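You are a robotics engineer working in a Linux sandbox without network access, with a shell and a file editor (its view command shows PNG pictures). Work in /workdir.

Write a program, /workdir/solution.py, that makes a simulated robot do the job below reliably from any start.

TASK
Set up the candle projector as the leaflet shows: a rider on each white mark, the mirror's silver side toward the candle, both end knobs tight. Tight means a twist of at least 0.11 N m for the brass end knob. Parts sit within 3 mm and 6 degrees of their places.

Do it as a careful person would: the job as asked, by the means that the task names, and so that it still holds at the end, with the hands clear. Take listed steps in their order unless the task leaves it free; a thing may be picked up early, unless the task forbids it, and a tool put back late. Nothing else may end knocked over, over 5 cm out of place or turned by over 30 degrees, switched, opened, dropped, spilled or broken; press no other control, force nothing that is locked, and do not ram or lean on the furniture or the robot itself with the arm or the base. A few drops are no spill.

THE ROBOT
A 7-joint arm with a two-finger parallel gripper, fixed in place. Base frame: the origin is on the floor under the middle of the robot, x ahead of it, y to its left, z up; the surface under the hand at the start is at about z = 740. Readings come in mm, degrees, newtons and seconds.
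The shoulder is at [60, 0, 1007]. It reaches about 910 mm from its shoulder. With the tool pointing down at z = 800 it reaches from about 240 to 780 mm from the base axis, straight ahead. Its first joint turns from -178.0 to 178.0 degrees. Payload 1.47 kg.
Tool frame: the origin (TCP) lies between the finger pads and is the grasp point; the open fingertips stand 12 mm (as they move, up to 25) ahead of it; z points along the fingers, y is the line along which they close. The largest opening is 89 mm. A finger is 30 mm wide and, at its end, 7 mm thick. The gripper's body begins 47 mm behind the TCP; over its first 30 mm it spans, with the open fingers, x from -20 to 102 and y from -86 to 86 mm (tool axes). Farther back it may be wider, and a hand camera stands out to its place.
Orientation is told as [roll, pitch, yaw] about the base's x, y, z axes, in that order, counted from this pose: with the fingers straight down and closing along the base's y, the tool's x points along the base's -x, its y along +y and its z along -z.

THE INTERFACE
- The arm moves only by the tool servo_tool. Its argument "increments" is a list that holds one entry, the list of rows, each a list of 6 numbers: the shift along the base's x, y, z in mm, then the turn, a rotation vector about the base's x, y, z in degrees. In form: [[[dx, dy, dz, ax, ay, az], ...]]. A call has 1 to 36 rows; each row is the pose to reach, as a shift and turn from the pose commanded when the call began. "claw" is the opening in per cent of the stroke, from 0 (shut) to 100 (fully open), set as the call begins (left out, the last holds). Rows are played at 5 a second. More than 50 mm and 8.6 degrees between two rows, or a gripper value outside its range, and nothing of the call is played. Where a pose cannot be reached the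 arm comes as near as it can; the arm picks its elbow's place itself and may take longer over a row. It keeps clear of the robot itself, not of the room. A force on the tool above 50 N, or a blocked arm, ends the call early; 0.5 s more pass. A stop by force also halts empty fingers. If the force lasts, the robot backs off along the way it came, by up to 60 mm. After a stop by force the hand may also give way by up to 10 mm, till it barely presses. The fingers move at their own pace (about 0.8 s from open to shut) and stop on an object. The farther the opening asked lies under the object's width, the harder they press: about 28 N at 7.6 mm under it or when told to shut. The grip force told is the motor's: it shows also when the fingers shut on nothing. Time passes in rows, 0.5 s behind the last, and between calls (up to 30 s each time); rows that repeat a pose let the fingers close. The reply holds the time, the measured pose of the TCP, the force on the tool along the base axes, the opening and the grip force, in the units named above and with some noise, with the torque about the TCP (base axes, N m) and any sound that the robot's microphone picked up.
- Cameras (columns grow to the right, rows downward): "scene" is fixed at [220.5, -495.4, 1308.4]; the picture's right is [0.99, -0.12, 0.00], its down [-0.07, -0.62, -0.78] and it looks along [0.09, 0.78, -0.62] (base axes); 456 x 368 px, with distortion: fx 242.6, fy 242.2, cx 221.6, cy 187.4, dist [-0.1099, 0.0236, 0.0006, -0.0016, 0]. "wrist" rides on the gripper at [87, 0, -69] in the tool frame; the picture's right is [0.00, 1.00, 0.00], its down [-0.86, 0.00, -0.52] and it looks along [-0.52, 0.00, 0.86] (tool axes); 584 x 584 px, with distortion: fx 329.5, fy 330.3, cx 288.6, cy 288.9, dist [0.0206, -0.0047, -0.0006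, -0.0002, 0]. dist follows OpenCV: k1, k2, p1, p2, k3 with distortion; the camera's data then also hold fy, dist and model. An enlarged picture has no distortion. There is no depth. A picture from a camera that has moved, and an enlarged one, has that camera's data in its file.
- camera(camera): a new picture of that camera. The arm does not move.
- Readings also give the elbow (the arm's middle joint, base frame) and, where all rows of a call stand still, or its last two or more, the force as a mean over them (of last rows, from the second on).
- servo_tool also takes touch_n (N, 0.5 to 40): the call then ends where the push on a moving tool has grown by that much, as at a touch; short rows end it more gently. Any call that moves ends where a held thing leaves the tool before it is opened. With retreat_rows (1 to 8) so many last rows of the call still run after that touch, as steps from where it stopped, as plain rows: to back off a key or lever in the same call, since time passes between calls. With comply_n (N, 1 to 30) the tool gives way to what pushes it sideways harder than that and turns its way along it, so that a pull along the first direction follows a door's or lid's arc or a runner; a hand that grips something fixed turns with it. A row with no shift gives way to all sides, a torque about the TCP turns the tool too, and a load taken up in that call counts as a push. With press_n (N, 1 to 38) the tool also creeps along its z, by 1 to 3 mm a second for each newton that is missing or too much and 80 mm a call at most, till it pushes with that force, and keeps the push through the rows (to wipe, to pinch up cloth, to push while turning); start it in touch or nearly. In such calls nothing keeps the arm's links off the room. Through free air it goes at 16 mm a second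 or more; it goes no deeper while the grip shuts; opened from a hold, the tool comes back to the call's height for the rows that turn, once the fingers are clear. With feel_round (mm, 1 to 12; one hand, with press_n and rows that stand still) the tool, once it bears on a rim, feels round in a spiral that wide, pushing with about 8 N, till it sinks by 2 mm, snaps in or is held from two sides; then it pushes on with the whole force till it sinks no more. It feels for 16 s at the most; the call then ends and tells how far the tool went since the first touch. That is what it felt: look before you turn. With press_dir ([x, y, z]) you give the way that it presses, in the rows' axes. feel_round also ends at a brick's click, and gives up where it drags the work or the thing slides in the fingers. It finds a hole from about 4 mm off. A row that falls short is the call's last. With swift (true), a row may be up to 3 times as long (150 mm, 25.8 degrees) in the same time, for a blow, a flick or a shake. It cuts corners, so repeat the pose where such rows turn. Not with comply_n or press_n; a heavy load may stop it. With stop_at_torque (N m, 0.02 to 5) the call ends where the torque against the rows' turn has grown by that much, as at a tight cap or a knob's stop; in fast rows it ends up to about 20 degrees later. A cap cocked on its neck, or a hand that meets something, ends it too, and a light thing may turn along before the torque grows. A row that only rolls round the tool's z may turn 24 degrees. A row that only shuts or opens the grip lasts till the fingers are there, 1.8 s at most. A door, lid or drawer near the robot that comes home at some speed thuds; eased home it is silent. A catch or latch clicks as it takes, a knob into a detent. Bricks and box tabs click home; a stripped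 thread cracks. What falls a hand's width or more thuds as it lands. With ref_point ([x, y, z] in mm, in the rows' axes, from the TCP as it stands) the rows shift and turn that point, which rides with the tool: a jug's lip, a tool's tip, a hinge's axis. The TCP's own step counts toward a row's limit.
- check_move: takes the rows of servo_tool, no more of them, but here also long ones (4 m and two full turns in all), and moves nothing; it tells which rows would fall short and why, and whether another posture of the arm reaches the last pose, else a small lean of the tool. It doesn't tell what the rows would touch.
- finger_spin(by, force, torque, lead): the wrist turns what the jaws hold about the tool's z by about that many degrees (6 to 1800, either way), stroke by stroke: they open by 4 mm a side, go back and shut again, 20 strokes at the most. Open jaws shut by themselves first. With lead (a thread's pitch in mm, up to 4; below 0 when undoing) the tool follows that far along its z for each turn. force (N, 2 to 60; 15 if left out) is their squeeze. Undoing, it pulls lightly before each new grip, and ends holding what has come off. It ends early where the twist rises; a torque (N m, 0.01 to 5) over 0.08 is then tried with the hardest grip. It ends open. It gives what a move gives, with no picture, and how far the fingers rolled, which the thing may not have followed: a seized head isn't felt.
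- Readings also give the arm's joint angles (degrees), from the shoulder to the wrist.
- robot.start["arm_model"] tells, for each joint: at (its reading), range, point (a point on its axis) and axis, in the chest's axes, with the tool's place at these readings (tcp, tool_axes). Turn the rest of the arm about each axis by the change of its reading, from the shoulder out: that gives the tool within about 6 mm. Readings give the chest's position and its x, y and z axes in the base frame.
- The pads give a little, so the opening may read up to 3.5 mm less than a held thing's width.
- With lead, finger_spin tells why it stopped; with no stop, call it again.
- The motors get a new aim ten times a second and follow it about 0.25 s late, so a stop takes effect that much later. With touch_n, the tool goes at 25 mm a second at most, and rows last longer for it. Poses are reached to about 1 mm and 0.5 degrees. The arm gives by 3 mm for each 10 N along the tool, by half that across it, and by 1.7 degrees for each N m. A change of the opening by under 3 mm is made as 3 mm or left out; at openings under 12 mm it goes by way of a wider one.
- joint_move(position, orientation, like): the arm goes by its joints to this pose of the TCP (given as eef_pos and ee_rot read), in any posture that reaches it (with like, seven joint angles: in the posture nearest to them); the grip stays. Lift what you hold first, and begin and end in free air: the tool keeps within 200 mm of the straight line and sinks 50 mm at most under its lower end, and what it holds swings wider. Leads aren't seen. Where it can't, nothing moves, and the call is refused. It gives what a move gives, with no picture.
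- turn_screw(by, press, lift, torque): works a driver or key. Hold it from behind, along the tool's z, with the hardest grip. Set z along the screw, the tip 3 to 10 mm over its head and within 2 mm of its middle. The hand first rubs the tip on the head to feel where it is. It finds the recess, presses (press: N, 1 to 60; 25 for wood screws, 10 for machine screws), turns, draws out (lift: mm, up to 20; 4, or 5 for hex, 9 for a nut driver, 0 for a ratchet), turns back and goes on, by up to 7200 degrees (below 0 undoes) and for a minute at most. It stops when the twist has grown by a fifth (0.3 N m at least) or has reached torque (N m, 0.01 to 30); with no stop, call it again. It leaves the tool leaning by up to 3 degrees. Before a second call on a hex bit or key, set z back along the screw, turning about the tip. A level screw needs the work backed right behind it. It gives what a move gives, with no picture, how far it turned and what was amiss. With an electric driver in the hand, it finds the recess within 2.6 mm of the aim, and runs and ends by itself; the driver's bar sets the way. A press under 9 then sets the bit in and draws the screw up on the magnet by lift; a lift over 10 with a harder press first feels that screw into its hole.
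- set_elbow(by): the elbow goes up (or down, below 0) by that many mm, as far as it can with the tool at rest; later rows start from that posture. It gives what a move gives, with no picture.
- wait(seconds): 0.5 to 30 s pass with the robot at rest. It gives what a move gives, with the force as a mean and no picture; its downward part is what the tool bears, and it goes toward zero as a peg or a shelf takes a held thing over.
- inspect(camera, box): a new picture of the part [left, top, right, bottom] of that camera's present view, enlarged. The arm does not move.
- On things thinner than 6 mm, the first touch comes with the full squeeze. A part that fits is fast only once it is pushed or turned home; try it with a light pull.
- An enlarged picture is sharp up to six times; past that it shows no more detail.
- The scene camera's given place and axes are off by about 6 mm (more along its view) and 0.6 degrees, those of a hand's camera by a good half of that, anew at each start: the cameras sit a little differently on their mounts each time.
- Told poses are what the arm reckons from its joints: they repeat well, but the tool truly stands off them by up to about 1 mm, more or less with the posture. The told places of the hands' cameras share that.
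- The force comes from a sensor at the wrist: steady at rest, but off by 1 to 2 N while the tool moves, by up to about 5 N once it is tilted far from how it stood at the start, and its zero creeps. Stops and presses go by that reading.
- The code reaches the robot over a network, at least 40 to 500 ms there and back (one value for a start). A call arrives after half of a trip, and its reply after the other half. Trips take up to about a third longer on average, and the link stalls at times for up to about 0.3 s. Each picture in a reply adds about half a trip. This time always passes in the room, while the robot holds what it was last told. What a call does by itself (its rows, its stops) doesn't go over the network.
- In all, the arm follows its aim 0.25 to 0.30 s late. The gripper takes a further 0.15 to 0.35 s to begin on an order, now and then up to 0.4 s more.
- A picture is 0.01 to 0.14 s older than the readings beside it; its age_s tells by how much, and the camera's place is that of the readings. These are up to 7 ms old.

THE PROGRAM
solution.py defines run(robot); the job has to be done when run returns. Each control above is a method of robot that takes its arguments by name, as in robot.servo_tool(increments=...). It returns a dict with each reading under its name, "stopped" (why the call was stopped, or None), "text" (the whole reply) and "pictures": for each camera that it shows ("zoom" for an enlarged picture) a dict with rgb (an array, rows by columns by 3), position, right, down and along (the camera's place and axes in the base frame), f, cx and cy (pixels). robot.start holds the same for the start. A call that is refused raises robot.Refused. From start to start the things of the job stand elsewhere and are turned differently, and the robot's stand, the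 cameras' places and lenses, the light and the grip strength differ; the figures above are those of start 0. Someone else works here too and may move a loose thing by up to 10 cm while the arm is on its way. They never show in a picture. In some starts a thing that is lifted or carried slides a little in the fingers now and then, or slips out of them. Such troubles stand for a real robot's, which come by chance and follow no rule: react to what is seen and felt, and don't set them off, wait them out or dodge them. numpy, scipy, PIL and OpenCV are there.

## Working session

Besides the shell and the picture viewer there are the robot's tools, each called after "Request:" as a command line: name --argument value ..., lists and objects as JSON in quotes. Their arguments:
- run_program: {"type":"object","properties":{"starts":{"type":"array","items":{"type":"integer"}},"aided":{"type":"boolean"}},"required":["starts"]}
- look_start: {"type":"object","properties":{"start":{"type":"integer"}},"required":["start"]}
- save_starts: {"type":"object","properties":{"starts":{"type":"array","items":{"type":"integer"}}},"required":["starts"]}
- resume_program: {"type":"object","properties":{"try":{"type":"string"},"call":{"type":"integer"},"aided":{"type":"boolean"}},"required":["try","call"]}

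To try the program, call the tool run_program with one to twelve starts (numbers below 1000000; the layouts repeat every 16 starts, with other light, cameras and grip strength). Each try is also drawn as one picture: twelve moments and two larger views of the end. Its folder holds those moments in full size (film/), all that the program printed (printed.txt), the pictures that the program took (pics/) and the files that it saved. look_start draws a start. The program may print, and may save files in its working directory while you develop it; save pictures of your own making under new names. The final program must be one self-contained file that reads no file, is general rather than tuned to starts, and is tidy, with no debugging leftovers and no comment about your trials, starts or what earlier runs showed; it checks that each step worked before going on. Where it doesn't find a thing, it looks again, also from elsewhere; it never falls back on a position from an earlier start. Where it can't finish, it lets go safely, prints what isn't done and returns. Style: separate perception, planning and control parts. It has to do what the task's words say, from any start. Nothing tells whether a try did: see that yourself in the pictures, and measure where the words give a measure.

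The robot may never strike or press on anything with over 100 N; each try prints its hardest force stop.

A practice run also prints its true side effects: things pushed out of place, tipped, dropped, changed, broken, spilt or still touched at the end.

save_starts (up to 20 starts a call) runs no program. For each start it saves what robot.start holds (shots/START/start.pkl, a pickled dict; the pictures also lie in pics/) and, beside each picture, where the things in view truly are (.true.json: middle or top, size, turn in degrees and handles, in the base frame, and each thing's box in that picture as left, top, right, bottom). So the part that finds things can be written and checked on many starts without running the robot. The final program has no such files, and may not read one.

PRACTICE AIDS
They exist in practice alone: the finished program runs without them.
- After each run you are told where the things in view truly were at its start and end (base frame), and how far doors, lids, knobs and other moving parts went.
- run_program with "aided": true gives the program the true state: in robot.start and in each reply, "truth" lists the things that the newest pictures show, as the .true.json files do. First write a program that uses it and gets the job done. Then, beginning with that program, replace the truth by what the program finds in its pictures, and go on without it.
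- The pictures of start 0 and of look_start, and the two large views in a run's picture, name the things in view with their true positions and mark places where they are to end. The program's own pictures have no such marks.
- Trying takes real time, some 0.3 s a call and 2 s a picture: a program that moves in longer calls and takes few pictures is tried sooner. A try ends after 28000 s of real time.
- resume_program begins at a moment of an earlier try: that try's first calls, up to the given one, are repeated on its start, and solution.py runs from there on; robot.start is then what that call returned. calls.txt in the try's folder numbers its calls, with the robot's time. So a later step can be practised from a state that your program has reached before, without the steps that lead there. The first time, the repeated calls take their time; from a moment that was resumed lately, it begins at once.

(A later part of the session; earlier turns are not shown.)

Request:
run_program --starts '[40,42,43,45,46,47,48,49,50,53]'

```text
start 40: the program ran to its end; ended at 1557 s after 781 calls; force stops 0; side effects: none; picture: runs/030_start40/film.png
truly, at the start (base frame, mm): optical rail middle [609.0, 148.0, 762.0], turned -90.0 degrees; rail rider middle [481.0, 548.0, 780.0], turned -90.0 degrees; rail rider middle [481.0, 478.0, 780.0], turned -90.0 degrees; rail rider middle [481.0, 408.0, 780.0], turned -90.0 degrees; rail rider middle [481.0, 338.0, 780.0], turned -90.0 degrees; rail rider middle [481.0, 268.0, 780.0], turned -90.0 degrees; rail rider middle [481.0, 198.0, 780.0], turned -90.0 degrees; brass candle holder middle [394.0, 313.0, 774.0], turned -90.0 degrees; beeswax stub middle [343.0, 170.0, 761.0], turned -1.0 degrees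; slotted holder middle [431.0, 88.0, 774.0], turned -102.0 degrees; blue-backed mirror middle [465.0, -165.0, 781.0], turned -102.0 degrees; slotted holder middle [415.0, 10.0, 774.0], turned -102.0 degrees; green-framed condenser middle [515.0, 70.0, 781.0], turned -102.0 degrees; slotted holder middle [287.0, -168.0, 749.0], turned 159.0 degrees; arrow transparency middle [449.0, -243.0, 781.0], turned -102.0 degrees; slotted holder middle [310.0, -35.0, 749.0], turned 160.0 degrees
truly, at the end (base frame, mm): optical rail middle [609.0, 147.0, 762.0], turned -90.0 degrees; rail rider middle [609.0, -33.0, 778.0], turned 90.0 degrees; rail rider middle [609.0, 39.0, 778.0], turned 90.0 degrees; rail rider middle [609.0, 112.0, 778.0], turned 90.0 degrees; rail rider middle [610.0, 326.0, 778.0], turned 90.0 degrees; rail rider middle [609.0, 254.0, 778.0], turned 90.0 degrees; rail rider middle [610.0, 183.0, 778.0], turned 90.0 degrees; brass candle holder middle [610.0, 255.0, 804.0], turned -90.0 degrees; beeswax stub middle [610.0, 255.0, 839.0], turned 30.0 degrees; slotted holder middle [609.0, 112.0, 804.0], turned -90.0 degrees; blue-backed mirror middle [611.0, 327.0, 853.0], turned -90.0 degrees; slotted holder middle [609.0, 40.0, 804.0], turned -91.0 degrees; green-framed condenser middle [610.0, 184.0, 853.0], turned 90.0 degrees; slotted holder middle [610.0, 183.0, 804.0], turned 90.0 degrees; arrow transparency middle [609.0, 112.0, 853.0], turned 90.0 degrees; slotted holder middle [610.0, 327.0, 804.0], turned 90.0 degrees
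The projector is set up.

start 42: the program ran to its end; ended at 1923 s after 866 calls; force stops 0; side effects: none; picture: runs/030_start42/film.png
truly, at the start (base frame, mm): optical rail middle [397.0, 606.0, 762.0], turned -45.0 degrees; rail rider middle [35.0, 796.0, 780.0], turned -45.0 degrees; rail rider middle [84.0, 747.0, 780.0], turned -45.0 degrees; rail rider middle [134.0, 698.0, 780.0], turned -45.0 degrees; rail rider middle [184.0, 649.0, 780.0], turned -45.0 degrees; rail rider middle [234.0, 600.0, 780.0], turned -45.0 degrees; rail rider middle [284.0, 550.0, 780.0], turned -45.0 degrees; brass candle holder middle [107.0, 528.0, 766.0], turned 140.0 degrees; beeswax stub middle [205.0, 506.0, 768.0], turned -45.0 degrees; slotted holder middle [293.0, 410.0, 774.0], turned -45.0 degrees; blue-backed mirror middle [523.0, 301.0, 781.0], turned -45.0 degrees; slotted holder middle [349.0, 354.0, 774.0], turned -45.0 degrees; green-framed condenser middle [353.0, 471.0, 781.0], turned -45.0 degrees; slotted holder middle [473.0, 113.0, 766.0], turned -114.0 degrees; arrow transparency middle [580.0, 245.0, 781.0], turned -45.0 degrees; slotted holder middle [633.0, 325.0, 766.0], turned 142.0 degrees
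truly, at the end (base frame, mm): optical rail middle [397.0, 605.0, 762.0], turned -45.0 degrees; rail rider middle [523.0, 478.0, 778.0], turned -45.0 degrees; rail rider middle [473.0, 529.0, 778.0], turned -45.0 degrees; rail rider middle [422.0, 580.0, 778.0], turned -45.0 degrees; rail rider middle [270.0, 733.0, 778.0], turned -45.0 degrees; rail rider middle [321.0, 681.0, 778.0], turned 135.0 degrees; rail rider middle [371.0, 630.0, 778.0], turned 135.0 degrees; brass candle holder middle [321.0, 682.0, 804.0], turned -46.0 degrees; slotted holder middle [270.0, 733.0, 804.0], turned 134.0 degrees; blue-backed mirror middle [270.0, 733.0, 853.0], turned -46.0 degrees; slotted holder middle [371.0, 630.0, 804.0], turned 135.0 degrees; green-framed condenser middle [372.0, 631.0, 853.0], turned 135.0 degrees; slotted holder middle [523.0, 478.0, 804.0], turned -44.0 degrees; arrow transparency middle [422.0, 581.0, 853.0], turned -45.0 degrees; slotted holder middle [473.0, 530.0, 804.0], turned -45.0 degrees; red-framed objective middle [473.0, 530.0, 853.0], turned 135.0 degrees
The projector is set up.

start 43: the program ran to its end; ended at 1601 s after 741 calls; force stops 0; side effects: none; picture: runs/030_start43/film.png
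truly, at the start (base frame, mm): optical rail middle [609.0, 98.0, 762.0], turned -90.0 degrees; rail rider middle [486.0, 493.0, 780.0], turned -89.0 degrees; rail rider middle [487.0, 423.0, 780.0], turned -89.0 degrees; rail rider middle [489.0, 353.0, 780.0], turned -89.0 degrees; rail rider middle [490.0, 283.0, 780.0], turned -89.0 degrees; rail rider middle [491.0, 213.0, 780.0], turned -89.0 degrees; rail rider middle [492.0, 143.0, 780.0], turned -89.0 degrees; brass candle holder middle [403.0, 256.0, 774.0], turned -89.0 degrees; beeswax stub middle [334.0, 219.0, 761.0], turned 10.0 degrees; slotted holder middle [330.0, 129.0, 766.0], turned -3.0 degrees; blue-backed mirror middle [483.0, -207.0, 781.0], turned -90.0 degrees; slotted holder middle [397.0, -47.0, 774.0], turned -90.0 degrees; green-framed condenser middle [483.0, 33.0, 781.0], turned -90.0 degrees; slotted holder middle [562.0, -259.0, 766.0], turned -124.0 degrees; arrow transparency middle [483.0, -287.0, 781.0], turned -90.0 degrees; slotted holder middle [327.0, -290.0, 749.0], turned -125.0 degrees
truly, at the end (base frame, mm): optical rail middle [609.0, 98.0, 762.0], turned -90.0 degrees; rail rider middle [609.0, -82.0, 778.0], turned 90.0 degrees; rail rider middle [609.0, -10.0, 778.0], turned -90.0 degrees; rail rider middle [609.0, 62.0, 778.0], turned -90.0 degrees; rail rider middle [610.0, 278.0, 778.0], turned -90.0 degrees; rail rider middle [609.0, 206.0, 778.0], turned -90.0 degrees; rail rider middle [609.0, 134.0, 778.0], turned 90.0 degrees; slotted holder middle [609.0, 62.0, 804.0], turned 90.0 degrees; blue-backed mirror middle [610.0, 277.0, 853.0], turned -90.0 degrees; slotted holder middle [610.0, 134.0, 804.0], turned -90.0 degrees; green-framed condenser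 middle [610.0, 134.0, 853.0], turned 90.0 degrees; slotted holder middle [609.0, -10.0, 804.0], turned 89.0 degrees; arrow transparency middle [610.0, 62.0, 853.0], turned 90.0 degrees; slotted holder middle [610.0, 277.0, 804.0], turned 90.0 degrees; red-framed objective middle [609.0, -10.0, 853.0], turned 89.0 degrees; slotted holder middle [609.0, -82.0, 804.0], turned -91.0 degrees
The projector is set up.

start 45: the program ran to its end; ended at 1481 s after 705 calls; force stops 0; side effects: none; picture: runs/030_start45/film.png
truly, at the start (base frame, mm): optical rail middle [609.0, 98.0, 762.0], turned -90.0 degrees; rail rider middle [485.0, 483.0, 780.0], turned -89.0 degrees; rail rider middle [486.0, 413.0, 780.0], turned -89.0 degrees; rail rider middle [487.0, 343.0, 780.0], turned -89.0 degrees; rail rider middle [488.0, 273.0, 780.0], turned -89.0 degrees; rail rider middle [490.0, 203.0, 780.0], turned -89.0 degrees; rail rider middle [491.0, 133.0, 780.0], turned -89.0 degrees; brass candle holder middle [402.0, 247.0, 774.0], turned -89.0 degrees; beeswax stub middle [345.0, 167.0, 761.0], turned 165.0 degrees; slotted holder middle [386.0, 31.0, 774.0], turned -87.0 degrees; blue-backed mirror middle [484.0, -204.0, 781.0], turned -87.0 degrees; slotted holder middle [390.0, -49.0, 774.0], turned -87.0 degrees; green-framed condenser middle [471.0, 35.0, 781.0], turned -87.0 degrees; slotted holder middle [334.0, -140.0, 766.0], turned -129.0 degrees; arrow transparency middle [489.0, -284.0, 781.0], turned -87.0 degrees; slotted holder middle [398.0, -209.0, 774.0], turned -87.0 degrees
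truly, at the end (base frame, mm): optical rail middle [610.0, 98.0, 762.0], turned -90.0 degrees; rail rider middle [610.0, -83.0, 778.0], turned -90.0 degrees; rail rider middle [610.0, -10.0, 778.0], turned 90.0 degrees; rail rider middle [610.0, 62.0, 778.0], turned 90.0 degrees; rail rider middle [610.0, 278.0, 778.0], turned 90.0 degrees; rail rider middle [609.0, 206.0, 778.0], turned 90.0 degrees; rail rider middle [610.0, 134.0, 778.0], turned 90.0 degrees; brass candle holder middle [609.0, 206.0, 804.0], turned 0.0 degrees; beeswax stub middle [610.0, 206.0, 839.0], turned 107.0 degrees; slotted holder middle [610.0, 278.0, 804.0], turned 90.0 degrees; blue-backed mirror middle [610.0, 278.0, 853.0], turned -90.0 degrees; slotted holder middle [610.0, 134.0, 804.0], turned 90.0 degrees; green-framed condenser middle [610.0, 134.0, 853.0], turned -90.0 degrees; slotted holder middle [610.0, 61.0, 804.0], turned 91.0 degrees; arrow transparency middle [611.0, 61.0, 853.0], turned 91.0 degrees; slotted holder middle [610.0, -10.0, 804.0], turned 90.0 degrees
The projector is set up.

start 46: the program ran to its end; ended at 1505 s after 815 calls; force stops 0; side effects: none; picture: runs/030_start46/film.png
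truly, at the start (base frame, mm): optical rail middle [394.0, 597.0, 762.0], turned -46.0 degrees; rail rider middle [23.0, 798.0, 780.0], turned -45.0 degrees; rail rider middle [73.0, 749.0, 780.0], turned -45.0 degrees; rail rider middle [122.0, 699.0, 780.0], turned -45.0 degrees; rail rider middle [172.0, 650.0, 780.0], turned -45.0 degrees; rail rider middle [221.0, 600.0, 780.0], turned -45.0 degrees; rail rider middle [271.0, 551.0, 780.0], turned -45.0 degrees; brass candle holder middle [111.0, 520.0, 766.0], turned -53.0 degrees; beeswax stub middle [206.0, 421.0, 761.0], turned 79.0 degrees; slotted holder middle [212.0, 357.0, 749.0], turned 22.0 degrees; blue-backed mirror middle [523.0, 301.0, 781.0], turned -45.0 degrees; slotted holder middle [330.0, 299.0, 766.0], turned -109.0 degrees; green-framed condenser middle [353.0, 471.0, 781.0], turned -45.0 degrees; slotted holder middle [430.0, 151.0, 766.0], turned 150.0 degrees; arrow transparency middle [580.0, 245.0, 781.0], turned -45.0 degrees; slotted holder middle [406.0, 222.0, 766.0], turned -104.0 degrees
truly, at the end (base frame, mm): optical rail middle [393.0, 596.0, 762.0], turned -46.0 degrees; rail rider middle [519.0, 467.0, 778.0], turned 134.0 degrees; rail rider middle [469.0, 520.0, 778.0], turned 135.0 degrees; rail rider middle [419.0, 571.0, 778.0], turned -45.0 degrees; rail rider middle [268.0, 724.0, 778.0], turned -46.0 degrees; rail rider middle [318.0, 673.0, 778.0], turned 134.0 degrees; rail rider middle [368.0, 622.0, 778.0], turned 134.0 degrees; brass candle holder middle [318.0, 673.0, 804.0], turned -46.0 degrees; beeswax stub middle [318.0, 673.0, 839.0], turned -87.0 degrees; slotted holder middle [268.0, 725.0, 804.0], turned -46.0 degrees; blue-backed mirror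 middle [269.0, 725.0, 853.0], turned -46.0 degrees; slotted holder middle [368.0, 622.0, 804.0], turned -46.0 degrees; green-framed condenser middle [368.0, 622.0, 853.0], turned -46.0 degrees; slotted holder middle [469.0, 520.0, 804.0], turned -45.0 degrees; arrow transparency middle [419.0, 571.0, 853.0], turned -45.0 degrees; slotted holder middle [419.0, 571.0, 804.0], turned -45.0 degrees
The projector is set up.

start 47: the program ran to its end; ended at 2072 s after 879 calls; force stops 0; side effects: none; picture: runs/030_start47/film.png
truly, at the start (base frame, mm): optical rail middle [651.0, 151.0, 762.0], turned -89.0 degrees; rail rider middle [482.0, 556.0, 780.0], turned -87.0 degrees; rail rider middle [485.0, 486.0, 780.0], turned -87.0 degrees; rail rider middle [488.0, 416.0, 780.0], turned -87.0 degrees; rail rider middle [491.0, 346.0, 780.0], turned -87.0 degrees; rail rider middle [494.0, 277.0, 780.0], turned -87.0 degrees; rail rider middle [497.0, 207.0, 780.0], turned -87.0 degrees; brass candle holder middle [405.0, 318.0, 774.0], turned -87.0 degrees; beeswax stub middle [442.0, 146.0, 761.0], turned 164.0 degrees; slotted holder middle [393.0, 94.0, 766.0], turned 107.0 degrees; blue-backed mirror middle [533.0, -157.0, 781.0], turned -90.0 degrees; slotted holder middle [447.0, 3.0, 774.0], turned -90.0 degrees; green-framed condenser middle [533.0, 83.0, 781.0], turned -90.0 degrees; slotted holder middle [374.0, -71.0, 766.0], turned -25.0 degrees; arrow transparency middle [533.0, -237.0, 781.0], turned -90.0 degrees; slotted holder middle [360.0, -170.0, 766.0], turned -71.0 degrees
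truly, at the end (base frame, mm): optical rail middle [651.0, 151.0, 762.0], turned -89.0 degrees; rail rider middle [654.0, -30.0, 778.0], turned 91.0 degrees; rail rider middle [653.0, 44.0, 778.0], turned 91.0 degrees; rail rider middle [652.0, 115.0, 778.0], turned 91.0 degrees; rail rider middle [648.0, 331.0, 778.0], turned 91.0 degrees; rail rider middle [649.0, 259.0, 778.0], turned 91.0 degrees; rail rider middle [650.0, 187.0, 778.0], turned 91.0 degrees; brass candle holder middle [650.0, 259.0, 804.0], turned -89.0 degrees; slotted holder middle [647.0, 331.0, 804.0], turned -89.0 degrees; blue-backed mirror middle [648.0, 332.0, 853.0], turned -89.0 degrees; slotted holder middle [651.0, 187.0, 804.0], turned 91.0 degrees; green-framed condenser middle [651.0, 187.0, 853.0], turned -89.0 degrees; slotted holder middle [652.0, 114.0, 804.0], turned 91.0 degrees; arrow transparency middle [652.0, 114.0, 853.0], turned 91.0 degrees; slotted holder middle [654.0, -30.0, 804.0], turned -89.0 degrees; red-framed objective middle [654.0, 45.0, 853.0], turned -89.0 degrees
The projector is set up.

start 48: the program ran to its end; ended at 1701 s after 905 calls; force stops 0; side effects: none; picture: runs/030_start48/film.png
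truly, at the start (base frame, mm): optical rail middle [608.0, 134.0, 762.0], turned -90.0 degrees; rail rider middle [481.0, 498.0, 780.0], turned -90.0 degrees; rail rider middle [481.0, 428.0, 780.0], turned -90.0 degrees; rail rider middle [481.0, 358.0, 780.0], turned -90.0 degrees; rail rider middle [481.0, 288.0, 780.0], turned -90.0 degrees; rail rider middle [481.0, 218.0, 780.0], turned -90.0 degrees; rail rider middle [481.0, 148.0, 780.0], turned -90.0 degrees; brass candle holder middle [394.0, 263.0, 774.0], turned -90.0 degrees; beeswax stub middle [367.0, 105.0, 761.0], turned 80.0 degrees; slotted holder middle [333.0, 6.0, 766.0], turned -29.0 degrees; blue-backed mirror middle [483.0, -207.0, 781.0], turned -90.0 degrees; slotted holder middle [397.0, -47.0, 774.0], turned -90.0 degrees; green-framed condenser middle [483.0, 33.0, 781.0], turned -90.0 degrees; slotted holder middle [314.0, -108.0, 766.0], turned 98.0 degrees; arrow transparency middle [483.0, -287.0, 781.0], turned -90.0 degrees; slotted holder middle [397.0, -207.0, 774.0], turned -90.0 degrees
truly, at the end (base frame, mm): optical rail middle [607.0, 133.0, 762.0], turned -90.0 degrees; rail rider middle [607.0, -48.0, 778.0], turned -90.0 degrees; rail rider middle [607.0, 24.0, 778.0], turned -90.0 degrees; rail rider middle [607.0, 97.0, 778.0], turned -89.0 degrees; rail rider middle [608.0, 313.0, 778.0], turned 90.0 degrees; rail rider middle [607.0, 240.0, 778.0], turned 90.0 degrees; rail rider middle [607.0, 168.0, 778.0], turned 90.0 degrees; brass candle holder middle [608.0, 240.0, 804.0], turned 180.0 degrees; beeswax stub middle [608.0, 240.0, 839.0], turned -115.0 degrees; slotted holder middle [608.0, 168.0, 804.0], turned -89.0 degrees; green-framed condenser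 middle [608.0, 168.0, 853.0], turned 91.0 degrees; slotted holder middle [608.0, 97.0, 804.0], turned -89.0 degrees; arrow transparency middle [608.0, 98.0, 853.0], turned -89.0 degrees; slotted holder middle [607.0, 24.0, 804.0], turned 90.0 degrees; red-framed objective middle [608.0, 24.0, 853.0], turned -90.0 degrees; slotted holder middle [607.0, -48.0, 804.0], turned 90.0 degrees
The projector is set up.

start 49: the program ran to its end; ended at 1516 s after 746 calls; force stops 0; side effects: none; picture: runs/030_start49/film.png
truly, at the start (base frame, mm): optical rail middle [609.0, 248.0, 762.0], turned -90.0 degrees; rail rider middle [494.0, 652.0, 780.0], turned -91.0 degrees; rail rider middle [493.0, 582.0, 780.0], turned -91.0 degrees; rail rider middle [492.0, 512.0, 780.0], turned -91.0 degrees; rail rider middle [491.0, 442.0, 780.0], turned -91.0 degrees; rail rider middle [490.0, 372.0, 780.0], turned -91.0 degrees; rail rider middle [489.0, 302.0, 780.0], turned -91.0 degrees; brass candle holder middle [404.0, 418.0, 774.0], turned -91.0 degrees; beeswax stub middle [343.0, 251.0, 761.0], turned 75.0 degrees; slotted holder middle [397.0, 183.0, 774.0], turned -90.0 degrees; blue-backed mirror middle [483.0, -57.0, 781.0], turned -90.0 degrees; slotted holder middle [397.0, 103.0, 774.0], turned -90.0 degrees; green-framed condenser middle [483.0, 183.0, 781.0], turned -90.0 degrees; slotted holder middle [311.0, 57.0, 766.0], turned 34.0 degrees; arrow transparency middle [483.0, -137.0, 781.0], turned -90.0 degrees; slotted holder middle [340.0, -154.0, 766.0], turned -49.0 degrees
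truly, at the end (base frame, mm): optical rail middle [609.0, 248.0, 762.0], turned -90.0 degrees; rail rider middle [608.0, 67.0, 778.0], turned 90.0 degrees; rail rider middle [608.0, 140.0, 778.0], turned 90.0 degrees; rail rider middle [609.0, 211.0, 778.0], turned -90.0 degrees; rail rider middle [609.0, 284.0, 778.0], turned -90.0 degrees; rail rider middle [610.0, 428.0, 778.0], turned 90.0 degrees; rail rider middle [610.0, 355.0, 778.0], turned -90.0 degrees; brass candle holder middle [610.0, 355.0, 804.0], turned 180.0 degrees; beeswax stub middle [609.0, 355.0, 839.0], turned 167.0 degrees; slotted holder middle [610.0, 428.0, 804.0], turned 90.0 degrees; blue-backed mirror middle [610.0, 428.0, 853.0], turned -90.0 degrees; slotted holder middle [610.0, 284.0, 804.0], turned 90.0 degrees; green-framed condenser middle [610.0, 284.0, 853.0], turned -90.0 degrees; slotted holder middle [609.0, 211.0, 804.0], turned 90.0 degrees; arrow transparency middle [609.0, 211.0, 853.0], turned -90.0 degrees; slotted holder middle [608.0, 66.0, 804.0], turned 90.0 degrees
The projector is set up.

start 50: the program ran to its end; ended at 2398 s after 1541 calls; force stops 0; side effects: none; picture: runs/030_start50/film.png
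truly, at the start (base frame, mm): optical rail middle [461.0, 570.0, 762.0], turned 136.0 degrees; rail rider middle [77.0, 760.0, 780.0], turned -45.0 degrees; rail rider middle [127.0, 711.0, 780.0], turned -45.0 degrees; rail rider middle [176.0, 661.0, 780.0], turned -45.0 degrees; rail rider middle [226.0, 612.0, 780.0], turned -45.0 degrees; rail rider middle [275.0, 562.0, 780.0], turned -45.0 degrees; rail rider middle [325.0, 513.0, 780.0], turned -45.0 degrees; brass candle holder middle [182.0, 533.0, 774.0], turned -45.0 degrees; beeswax stub middle [199.0, 424.0, 761.0], turned 142.0 degrees; slotted holder middle [328.0, 375.0, 774.0], turned -45.0 degrees; blue-backed mirror middle [559.0, 266.0, 781.0], turned -45.0 degrees; slotted holder middle [385.0, 318.0, 774.0], turned -45.0 degrees; green-framed condenser middle [389.0, 436.0, 781.0], turned -45.0 degrees; slotted holder middle [492.0, 77.0, 766.0], turned -97.0 degrees; arrow transparency middle [615.0, 209.0, 781.0], turned -45.0 degrees; slotted holder middle [419.0, 156.0, 766.0], turned -99.0 degrees
truly, at the end (base frame, mm): optical rail middle [461.0, 571.0, 762.0], turned 136.0 degrees; rail rider middle [331.0, 696.0, 778.0], turned -44.0 degrees; rail rider middle [383.0, 645.0, 778.0], turned -44.0 degrees; rail rider middle [435.0, 596.0, 778.0], turned -44.0 degrees; rail rider middle [488.0, 545.0, 778.0], turned 136.0 degrees; rail rider middle [538.0, 496.0, 778.0], turned 136.0 degrees; rail rider middle [592.0, 447.0, 778.0], turned -44.0 degrees; brass candle holder middle [538.0, 496.0, 804.0], turned -133.0 degrees; beeswax stub middle [538.0, 497.0, 839.0], turned -81.0 degrees; slotted holder middle [488.0, 545.0, 804.0], turned 136.0 degrees; blue-backed mirror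 middle [592.0, 447.0, 853.0], turned 136.0 degrees; slotted holder middle [435.0, 596.0, 804.0], turned -44.0 degrees; green-framed condenser middle [488.0, 545.0, 853.0], turned -44.0 degrees; slotted holder middle [331.0, 696.0, 804.0], turned 136.0 degrees; arrow transparency middle [436.0, 596.0, 853.0], turned -44.0 degrees; slotted holder middle [383.0, 645.0, 804.0], turned 136.0 degrees
The projector is set up.

start 53: the program ran to its end; ended at 1386 s after 746 calls; force stops 0; side effects: none; picture: runs/030_start53/film.png
truly, at the start (base frame, mm): optical rail middle [608.0, 121.0, 762.0], turned -92.0 degrees; rail rider middle [473.0, 531.0, 780.0], turned -95.0 degrees; rail rider middle [467.0, 461.0, 780.0], turned -95.0 degrees; rail rider middle [461.0, 391.0, 780.0], turned -95.0 degrees; rail rider middle [455.0, 322.0, 780.0], turned -95.0 degrees; rail rider middle [450.0, 252.0, 780.0], turned -95.0 degrees; rail rider middle [444.0, 182.0, 780.0], turned -95.0 degrees; brass candle holder middle [367.0, 304.0, 774.0], turned -95.0 degrees; beeswax stub middle [359.0, 214.0, 768.0], turned -95.0 degrees; slotted holder middle [332.0, 102.0, 766.0], turned 61.0 degrees; blue-backed mirror middle [483.0, -157.0, 781.0], turned -90.0 degrees; slotted holder middle [397.0, 3.0, 774.0], turned -90.0 degrees; green-framed condenser middle [483.0, 83.0, 781.0], turned -90.0 degrees; slotted holder middle [310.0, -183.0, 766.0], turned 77.0 degrees; arrow transparency middle [483.0, -237.0, 781.0], turned -90.0 degrees; slotted holder middle [307.0, -92.0, 766.0], turned 172.0 degrees
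truly, at the end (base frame, mm): optical rail middle [607.0, 121.0, 762.0], turned -92.0 degrees; rail rider middle [602.0, -59.0, 778.0], turned -92.0 degrees; rail rider middle [604.0, 13.0, 778.0], turned -92.0 degrees; rail rider middle [606.0, 85.0, 778.0], turned -92.0 degrees; rail rider middle [613.0, 301.0, 778.0], turned -92.0 degrees; rail rider middle [610.0, 229.0, 778.0], turned -92.0 degrees; rail rider middle [608.0, 157.0, 778.0], turned -92.0 degrees; brass candle holder middle [610.0, 229.0, 804.0], turned -2.0 degrees; beeswax stub middle [610.0, 228.0, 839.0], turned -172.0 degrees; slotted holder middle [613.0, 301.0, 804.0], turned 88.0 degrees; blue-backed mirror middle [613.0, 301.0, 853.0], turned -92.0 degrees; slotted holder middle [608.0, 157.0, 804.0], turned 88.0 degrees; green-framed condenser middle [609.0, 157.0, 853.0], turned 88.0 degrees; slotted holder middle [604.0, 13.0, 804.0], turned -92.0 degrees; arrow transparency middle [607.0, 85.0, 853.0], turned 88.0 degrees; slotted holder middle [607.0, 85.0, 804.0], turned -92.0 degrees
The projector is set up.
```

```bash
cd /workdir; ls; ls runs | tail -15; sort -k3 -n tmp/mem.txt | tail -3; ps aux | grep -E "free -m|sleep" | head; wc -l src/*.py
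```

```text
__pycache__
build.sh
data
dev
mont.py
pics
runs
shots
solution.py
src
start0
tmp
xlib.py
029_start42
029_start43
029_start44
029_start45
029_start46
030_start40
030_start42
030_start43
030_start45
030_start46
030_start47
030_start48
030_start49
030_start50
030_start53
880
904
950
agent    20052  0.0  0.0   7696  3440 ?        S    07:26   0:00 sleep 5
agent    20067  0.0  0.0   4320  2668 ?        S    07:26   0:00 grep -E free -m|sleep
   252 src/a_geometry.py
   498 src/b_models.py
   530 src/c_perception.py
   260 src/d_planning.py
   317 src/e_control.py
   266 src/f_job.py
  2123 total
```

```bash
cd /workdir; for s in 40 42 43 45 46 47 48 49 50 53; do echo "== $s: $(wc -l < runs/030_start$s/calls.txt) calls; troubles: $(grep -c TROUBLE runs/030_start$s/log.txt)"; grep -E "TROUBLE" runs/030_start$s/log.txt | cut -c1-200 | head -20; done
```

```text
== 40: 781 calls; troubles: 1
[298 724s] TROUBLE the rider is not where it was
== 42: 866 calls; troubles: 5
[78 149s] TROUBLE the end knob cannot be set in as it is held
[96 189s] TROUBLE the end knob cannot be set in as it is held
[465 1134s] TROUBLE the candle holder is not where it was
[519 1235s] TROUBLE the arm was stopped while it held the candle holder
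[693 1595s] TROUBLE the candle cannot be set in as it is held
== 43: 741 calls; troubles: 1
[163 413s] TROUBLE the fingers did not close on the end knob
== 45: 705 calls; troubles: 0
== 46: 815 calls; troubles: 0
== 47: 879 calls; troubles: 4
[349 967s] TROUBLE the rider slipped out of the fingers
[406 1088s] TROUBLE the rider slipped out of the fingers
[486 1260s] TROUBLE the candle holder slipped out of the fingers
[519 1330s] TROUBLE the candle holder slipped out of the fingers
== 48: 905 calls; troubles: 3
[72 119s] TROUBLE the end knob is not where it was
[441 946s] TROUBLE the candle holder slipped out of the fingers
[572 1108s] TROUBLE the candle holder does not go in
== 49: 746 calls; troubles: 1
[242 666s] TROUBLE the rider is not where it was
== 50: 1541 calls; troubles: 11
[361 809s] TROUBLE the rider is not where it was
[764 1403s] TROUBLE the red objective does not go in
[778 1434s] TROUBLE the red objective is not where it was
[928 1619s] TROUBLE the red objective does not go in
[942 1638s] TROUBLE the red objective is not where it was
[1079 1789s] TROUBLE the red objective does not go in
[1111 1846s] TROUBLE the red objective is not where it was
[1236 1988s] TROUBLE the red objective does not go in
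[1249 2005s] TROUBLE the red objective is not where it was
[1401 2192s] TROUBLE the red objective does not go in
[1415 2210s] TROUBLE the red objective is not where it was
== 53: 746 calls; troubles: 2
[72 111s] TROUBLE the end knob is not where it was
[488 974s] TROUBLE the fingers met something near the slotted holder
```

```bash
cd /workdir; ps -o ppid= -p $(pgrep -f "sleep 5" | head -1) | xargs -r kill; sleep 6; ps aux | grep -E "sleep" | head -3; sort -n tmp/mem.txt | tail -2; sed -n '/^\[7[0-9][0-9] /,$p' runs/030_start50/log.txt | cut -c1-220 | head -150
```

```text
agent    20172  0.0  0.0   4320  2680 ?        S    07:26   0:00 grep -E sleep
2394
2397
[701 1344s] insert the red objective (2, 0) 4 12.55 [ 1.22 -1.1   0.    0.18  0.18 -0.15] [3.2 0.9 0.6]
[705 1347s]    fit red objective 1.00 [-0.14  0.01 -0.03  0.01 -0.21 -0.  ] 
[705 1347s]    fit slotted holder 0.72 [ 0.09  0.2  -0.   -0.    0.    0.  ] 
[707 1350s] insert the red objective (-2, 0) 4 12.4 [-1.15  1.14  0.   -0.02 -0.04 -0.05] [3.5 0.8 1.1]
[709 1352s]       settle [ 0.15  0.94 -0.1  -0.07  0.01 -0.08]
[710 1352s]       settle [ 0.45 -0.96  0.4  -0.02 -0.04 -0.05]
[713 1354s]    fit red objective 0.98 [-0.1   0.01 -0.11 -0.   -0.25  0.01] 
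[713 1354s]    fit slotted holder 0.88 [-0.07 -0.47  0.    0.01 -0.   -0.08] 
[715 1357s] insert the red objective (0, 1) 4 12.22 [ 0.21  0.69  0.    0.11  0.19 -0.05] [3.2 1.2 1.2]
[719 1360s]    fit red objective 1.00 [-0.12  0.01 -0.05  0.   -0.19  0.  ] 
[719 1360s]    fit slotted holder 0.74 [ 0.35  0.07  0.01 -0.    0.01  0.02] 
[721 1363s] insert the red objective (0, -1) 4 12.29 [-0.68 -0.4   0.    0.   -0.13  0.43] [3.2 1.  1.1]
[725 1366s]    fit red objective 1.00 [-0.08  0.01 -0.09  0.01 -0.2  -0.  ] 
[725 1366s]    fit slotted holder 0.69 [-0.23  0.1   0.   -0.   -0.01  0.01] 
[727 1368s] insert the red objective (3, 0) 4 12.71 [ 1.73 -1.86  0.    0.14  0.   -0.06] [3.5 0.9 1. ]
[729 1370s]       settle [ 1.03  0.04  0.39 -0.54 -0.18 -0.12]
[730 1371s]       settle [-0.47 -0.56  0.49  0.14  0.   -0.16]
[731 1372s]       settle [-0.47  0.74 -0.81  0.14  0.   -0.06]
[733 1373s]    fit red objective 0.98 [-0.12 -0.   -0.02 -0.02 -0.17  0.01] 
[733 1373s]    fit slotted holder 0.78 [ 0.25 -0.08  0.    0.    0.01 -0.02] 
[735 1376s] insert the red objective (-3, 0) 4 11.15 [-1.65  1.4   0.    0.31  0.09 -0.13] [2.9 0.9 0.3]
[737 1378s]       settle [ 0.05  0.4  -0.85 -0.42 -0.04  0.38]
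[740 1380s]    fit red objective 0.98 [-0.09  0.   -0.07 -0.01 -0.2   0.01] 
[740 1380s]    fit slotted holder 0.77 [-0.11  0.37  0.   -0.01 -0.    0.11] 
[742 1383s] insert the red objective (1.4, 1) 4 12.15 [ 1.5  -0.77  0.    0.14 -0.18  0.02] [3.4 1.1 1.5]
[746 1386s]    fit red objective 1.00 [-0.06 -0.   -0.1   0.01 -0.19 -0.01] 
[746 1386s]    fit slotted holder 0.81 [-0.03 -0.17  0.    0.   -0.    0.05] 
[747 1386s]       settle [-0.18  1.04  0.7  -0.16  0.23  0.05]
[749 1389s] insert the red objective (-1.4, -1) 4 12.2 [-1.66 -0.21  0.   -0.16  0.23  0.05] [2.9 1.2 1. ]
[753 1392s]    fit red objective 1.00 [-0.11  0.    0.01  0.01 -0.11 -0.01] 
[753 1392s]    fit slotted holder 0.84 [-0.27  0.32  0.   -0.01 -0.01 -0.04] 
[755 1395s] insert the red objective (1.4, -1) 4 12.42 [ 0.13 -2.17  0.    0.1  -0.43 -0.13] [3.5 1.2 1.6]
[757 1396s]       settle [ 0.63  0.53  0.48 -0.04  0.25 -0.07]
[760 1398s]    fit red objective 0.98 [-0.07  0.   -0.04  0.   -0.12 -0.  ] 
[760 1398s]    fit slotted holder 0.64 [ 0.22 -0.2  -0.    0.    0.01  0.04] 
[761 1400s]       settle [-0.46 -0.84 -0.11  0.05  0.35 -0.04]
[763 1402s] insert the red objective (-1.4, 1) 4 12.31 [-0.07  2.36  0.    0.19 -0.34  0.01] [3.  0.9 0.9]
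[764 1403s] TROUBLE the red objective does not go in
[764 1403s] == the red objective
[768 1415s]    fit red objective 1.00 [ 0.01 -0.01 -0.07  0.03 -0.13 -0.04] 
[772 1422s] plan red objective [358.47 405.65 797.93] tilt 40.0 w 50 
[778 1434s]    fit red objective 0.48 [-0.04 -4.64  0.    0.02  0.   -1.  ] x8
[778 1434s] TROUBLE the red objective is not where it was
[778 1434s] == the red objective
[787 1457s]    fit rail 0.90 [-0.14 -0.28 -0.01  0.   -0.   -0.01] 
[791 1466s]    fit rail 0.76 [ 0.01 -0.21 -0.04  0.    0.   -0.01] 
[795 1470s]    fit rail 0.75 [-0.26  0.29  0.02 -0.    0.    0.06] 
[795 1470s]    fit rider 0.99 [ 0.35  0.01  0.14 -0.55  0.58 -0.16] 
[795 1470s]    fit slotted holder 0.97 [ 0.3   0.06  0.02 -0.1  -0.05 -0.18] 
[795 1470s] placed the rider on mark 5 0.99 [-0.6   0.1  -1.11] [ 0.85 -0.19 -0.34]
[795 1470s] placed the slotted holder on mark 5 0.97 [0.35 0.3  0.59] [-0.77  0.21  0.17]
[815 1496s] seek red objective 5 True [332. 425. 768.] [-1.  0.  0.]
[815 1496s] plan red objective [332.48 424.61 768.01] tilt 39.9 w 50 
[820 1508s]    fit red objective 0.99 [ 0.19 -0.03 -0.34  0.17 -0.17  0.08] 
[826 1518s]    fit red objective 1.00 [ 0.11  0.11 -0.33  0.    1.1   0.08] 
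[829 1525s]    fit red objective 1.00 [-0.16  0.05  0.21  0.01 -0.13  0.03] 
[829 1525s]    fit slotted holder 0.94 [-0.15 -0.47  0.    0.01 -0.   -0.37] 
[832 1527s]    fit red objective 1.00 [ 0.29  0.01  0.05 -0.01  0.59  0.02] 
[832 1527s]    fit slotted holder 0.54 [ 0.32 -0.12 -0.    0.    0.01 -0.55] 
[834 1530s] insert the red objective (0, 0) 4 12.16 [-0.39 -0.11  0.   -0.11 -0.11  0.23] [3.1 1.6 0.9]
[838 1533s]    fit red objective 1.00 [ 0.07  0.01  0.16  0.01  0.2  -0.  ] 
[838 1533s]    fit slotted holder 0.67 [-0.12 -0.01  0.   -0.   -0.    0.01] 
[840 1536s] insert the red objective (0, 0) 4 12.22 [ 0.24 -0.48  0.    0.01  0.19 -0.31] [3.3 1.6 0.8]
[844 1538s]    fit red objective 1.00 [ 0.24  0.01  0.1   0.01  0.52 -0.01] 
[844 1538s]    fit slotted holder 0.72 [-0.35  0.34  0.01 -0.01 -0.01  0.59] 
[846 1541s] insert the red objective (1, 0) 4 12.1 [-0.27  1.04  0.   -0.2  -0.21  0.22] [3.4 1.3 1.2]
[848 1543s]       settle [ 0.13 -0.06  0.9   0.24  0.34 -0.3 ]
[851 1545s]    fit red objective 0.98 [ 0.18  0.    0.15 -0.01  0.39  0.01] 
[851 1545s]    fit slotted holder 0.68 [-0.16 -0.14  0.01  0.   -0.01  0.4 ] 
[852 1546s]       settle [-0.02  0.26 -0.86 -0.28 -0.4   0.07]
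[854 1548s] insert the red objective (-1, 0) 4 12.06 [ 0.52 -0.61  0.   -0.03  0.05  0.11] [3.2 1.4 1.2]
[858 1551s]    fit red objective 1.00 [ 0.14  0.    0.16 -0.01  0.35  0.01] 
[858 1551s]    fit slotted holder 0.84 [-0.    0.16  0.   -0.   -0.   -0.28] 
[860 1554s] insert the red objective (2, 0) 4 12.21 [-1.43  0.63  0.    0.07  0.16 -0.16] [3.4 1.3 1.1]
[864 1557s]    fit red objective 0.98 [ 0.13  0.    0.14  0.01  0.36 -0.01] 
[864 1557s]    fit slotted holder 0.64 [ 0.15 -0.09  0.    0.    0.   -0.1 ] 
[866 1560s] insert the red objective (-2, 0) 4 11.86 [ 0.81 -1.11  0.    0.19 -0.3   0.29] [3.3 0.9 0.9]
[868 1562s]       settle [ 0.71  0.39  0.04  0.12  0.32 -0.31]
[871 1564s]    fit red objective 0.98 [ 0.14 -0.    0.14  0.01  0.32 -0.01] 
[871 1564s]    fit slotted holder 0.65 [ 0.3   0.05  0.   -0.    0.01  0.06] 
[873 1566s] insert the red objective (0, 1) 4 12.04 [-1.13 -0.77  0.   -0.1   0.1   0.24] [3.5 1.  1.1]
[877 1569s]    fit red objective 1.00 [ 0.09 -0.    0.15 -0.    0.29  0.  ] 
[877 1569s]    fit slotted holder 0.64 [ 0.04  0.07 -0.   -0.    0.    0.13] 
[879 1572s] insert the red objective (0, -1) 4 11.98 [ 1.07  0.12  0.    0.06 -0.32 -0.15] [3.6 1.5 0.8]
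[881 1574s]       settle [ 0.07  0.82  0.02  0.01  0.42 -0.08]
[884 1576s]    fit red objective 0.98 [ 0.06  0.    0.13 -0.01  0.21  0.01] 
[884 1576s]    fit slotted holder 0.53 [-0.33  0.13 -0.   -0.   -0.01 -0.86] 
[886 1579s] insert the red objective (3, 0) 4 12.04 [-1.99  1.77  0.   -0.13 -0.31  0.14] [3.5 1.3 1.2]
[888 1581s]       settle [-0.59 -0.13 -0.54  0.27  0.28  0.19]
[889 1581s]       settle [ 0.41  0.07  0.96 -0.05 -0.24 -0.36]
[890 1582s]       settle [-0.79 -0.23 -0.04 -0.01 -0.29  0.17]
[892 1583s]    fit red objective 1.00 [ 0.1   0.    0.1   0.01  0.27 -0.01] 
[892 1583s]    fit slotted holder 0.50 [ 0.03  0.39  0.   -0.01 -0.   -0.07] 
[894 1586s] insert the red objective (-3, 0) 4 11.73 [ 2.42 -2.06  0.   -0.    0.02  0.1 ] [3.4 1.2 1. ]
[896 1589s]       settle [ 1.02  0.54 -0.83  0.05 -0.03  0.03]
[897 1590s]       settle [-0.68  0.24  0.37  0.05 -0.03  0.03]
[898 1591s]       settle [ 0.22 -0.36 -0.73 -0.42  0.29  0.1 ]
[900 1592s]    fit red objective 0.98 [ 0.09  0.    0.09 -0.    0.23  0.  ] 
[900 1592s]    fit slotted holder 0.54 [-0.09 -0.43  0.    0.01 -0.    1.01] 
[901 1594s]       settle [ 0.54 -0.14  0.96  0.16 -0.03 -0.04]
[903 1596s] insert the red objective (1.4, 1) 4 12.34 [-2.07  0.37  0.    0.16 -0.03 -0.14] [3.4 1.4 0.8]
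[905 1598s]       settle [ 0.43  0.37  0.66  0.16 -0.03 -0.04]
[906 1599s]       settle [-0.47 -0.63 -0.74 -0.27  0.24 -0.04]
[909 1601s]    fit red objective 0.98 [ 0.07  0.    0.09 -0.01  0.17  0.  ] 
[909 1601s]    fit slotted holder 0.51 [ 0.38 -0.21  0.    0.01  0.01  0.1 ] 
[911 1604s] insert the red objective (-1.4, -1) 4 11.66 [ 1.68 -0.43  0.   -0.   -0.09  0.04] [3.6 1.5 1.3]
[913 1606s]       settle [-0.72 -0.03 -0.46 -0.   -0.09  0.14]
[914 1606s]       settle [ 1.38  0.27  0.44  0.1  -0.18 -0.  ]
[917 1608s]    fit red objective 0.98 [ 0.02  0.    0.06  0.01  0.14 -0.01] 
[917 1608s]    fit slotted holder 0.50 [ 0.62 -0.86  0.    0.02  0.02  0.08] 
[919 1611s] insert the red objective (1.4, -1) 4 12.17 [-0.83  0.97  0.   -0.18  0.45  0.02] [3.3 1.1 1.3]
[921 1613s]       settle [ 0.57  0.77  0.83  0.   -0.28 -0.01]
[924 1615s]    fit red objective 0.98 [ 0.08 -0.    0.07 -0.01  0.14  0.01] 
[924 1615s]    fit slotted holder 0.45 [ 0.3  -0.3  -0.    0.01  0.01  0.05] 
[925 1616s]       settle [-0.45 -0.26 -0.63  0.17  0.2   0.02]
[927 1618s] insert the red objective (-1.4, 1) 4 12.13 [-0.19 -1.95  0.    0.1   0.13  0.02] [3.8 1.3 0.9]
[928 1619s] TROUBLE the red objective does not go in
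[928 1619s] == the red objective
[931 1624s]    fit red objective 1.00 [ 0.02 -0.02  0.03 -0.01  0.08 -0.01] 
[932 1626s]       settle [ 0.29 -0.18  0.79 -0.29 -0.17 -0.26]
[936 1632s] plan red objective [358.47 405.65 797.93] tilt 40.0 w 50 
[942 1638s]    fit red objective 0.45 [-0.22 -4.71  0.    0.02 -0.   -0.6 ] x8
[942 1638s] TROUBLE the red objective is not where it was
[942 1638s] == the red objective
[963 1665s] seek red objective 5 True [332. 424. 768.] [-1.  0.  0.]
[963 1665s] plan red objective [332.32 424.07 768.  ] tilt 39.87 w 50 
[968 1676s]    fit red objective 0.99 [ 0.45  0.    0.04 -0.03 -0.2   0.15] 
[974 1685s]    fit red objective 1.00 [ 0.29  0.09 -0.13 -0.01  0.86  0.09] 
[977 1692s]    fit red objective 1.00 [ 0.29  0.05  0.21 -0.01  0.62  0.05] 
[977 1692s]    fit slotted holder 0.91 [-0.18 -0.28  0.    0.01 -0.01 -0.44] 
[980 1694s]    fit red objective 0.98 [ 0.23  0.02  0.23 -0.01  0.56  0.03] 
[980 1694s]    fit slotted holder 0.73 [-0.14  0.23  0.01 -0.01 -0.01  0.43] 
[982 1697s] insert the red objective (0, 0) 4 12.2 [-0.58 -0.65  0.    0.07 -0.14  0.02] [3.5 1.1 0.9]
[984 1699s]       settle [ 0.32  0.75  0.6   0.07 -0.14  0.02]
[987 1701s]    fit red objective 1.00 [ 0.06 -0.    0.23  0.    0.29 -0.01] 
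[987 1701s]    fit slotted holder 0.68 [ 0.22  0.2  -0.   -0.    0.01  0.02] 
[988 1702s]       settle [ 0.82 -0.39 -0.57 -0.23  0.44 -0.  ]
[989 1703s]       settle [-0.18  0.21  0.83  0.05 -0.24  0.06]
[991 1706s] insert the red objective (0, 0) 4 11.87 [-0.48 -0.59  0.   -0.12  0.07  0.03] [3.8 1.6 1.3]
[993 1707s]       settle [ 0.12  0.81  0.33 -0.06  0.14  0.13]
[994 1708s]       settle [-0.18 -0.29  0.13  0.4  -0.16 -0.46]
[996 1709s]    fit red objective 1.00 [-0.03  0.    0.19  0.02  0.11 -0.02] 
[996 1709s]    fit slotted holder 0.72 [-0.14 -0.12  0.    0.   -0.   -0.04] 
[997 1710s]       settle [-0.46 -0.65 -0.37  0.33 -0.24 -0.53]
[999 1713s] insert the red objective (1, 0) 4 11.87 [-0.4   0.82  0.   -0.2  -0.02  0.06] [3.6 0.7 1. ]
[1001 1715s]       settle [ 0.7   0.42  0.43 -0.08  0.01 -0.01]
[1004 1717s]    fit red objective 0.98 [ 0.22  0.    0.08 -0.02  0.5   0.02] 
[1004 1717s]    fit slotted holder 0.57 [-0.06  0.05  0.01 -0.   -0.   -0.36] 
[1006 1720s] insert the red objective (-1, 0) 4 11.65 [ 0.81 -1.21  0.   -0.25  0.03  0.1 ] [3.7 0.8 0.9]
[1010 1723s]    fit red objective 1.00 [ 0.08  0.    0.15 -0.    0.21  0.  ] 
```

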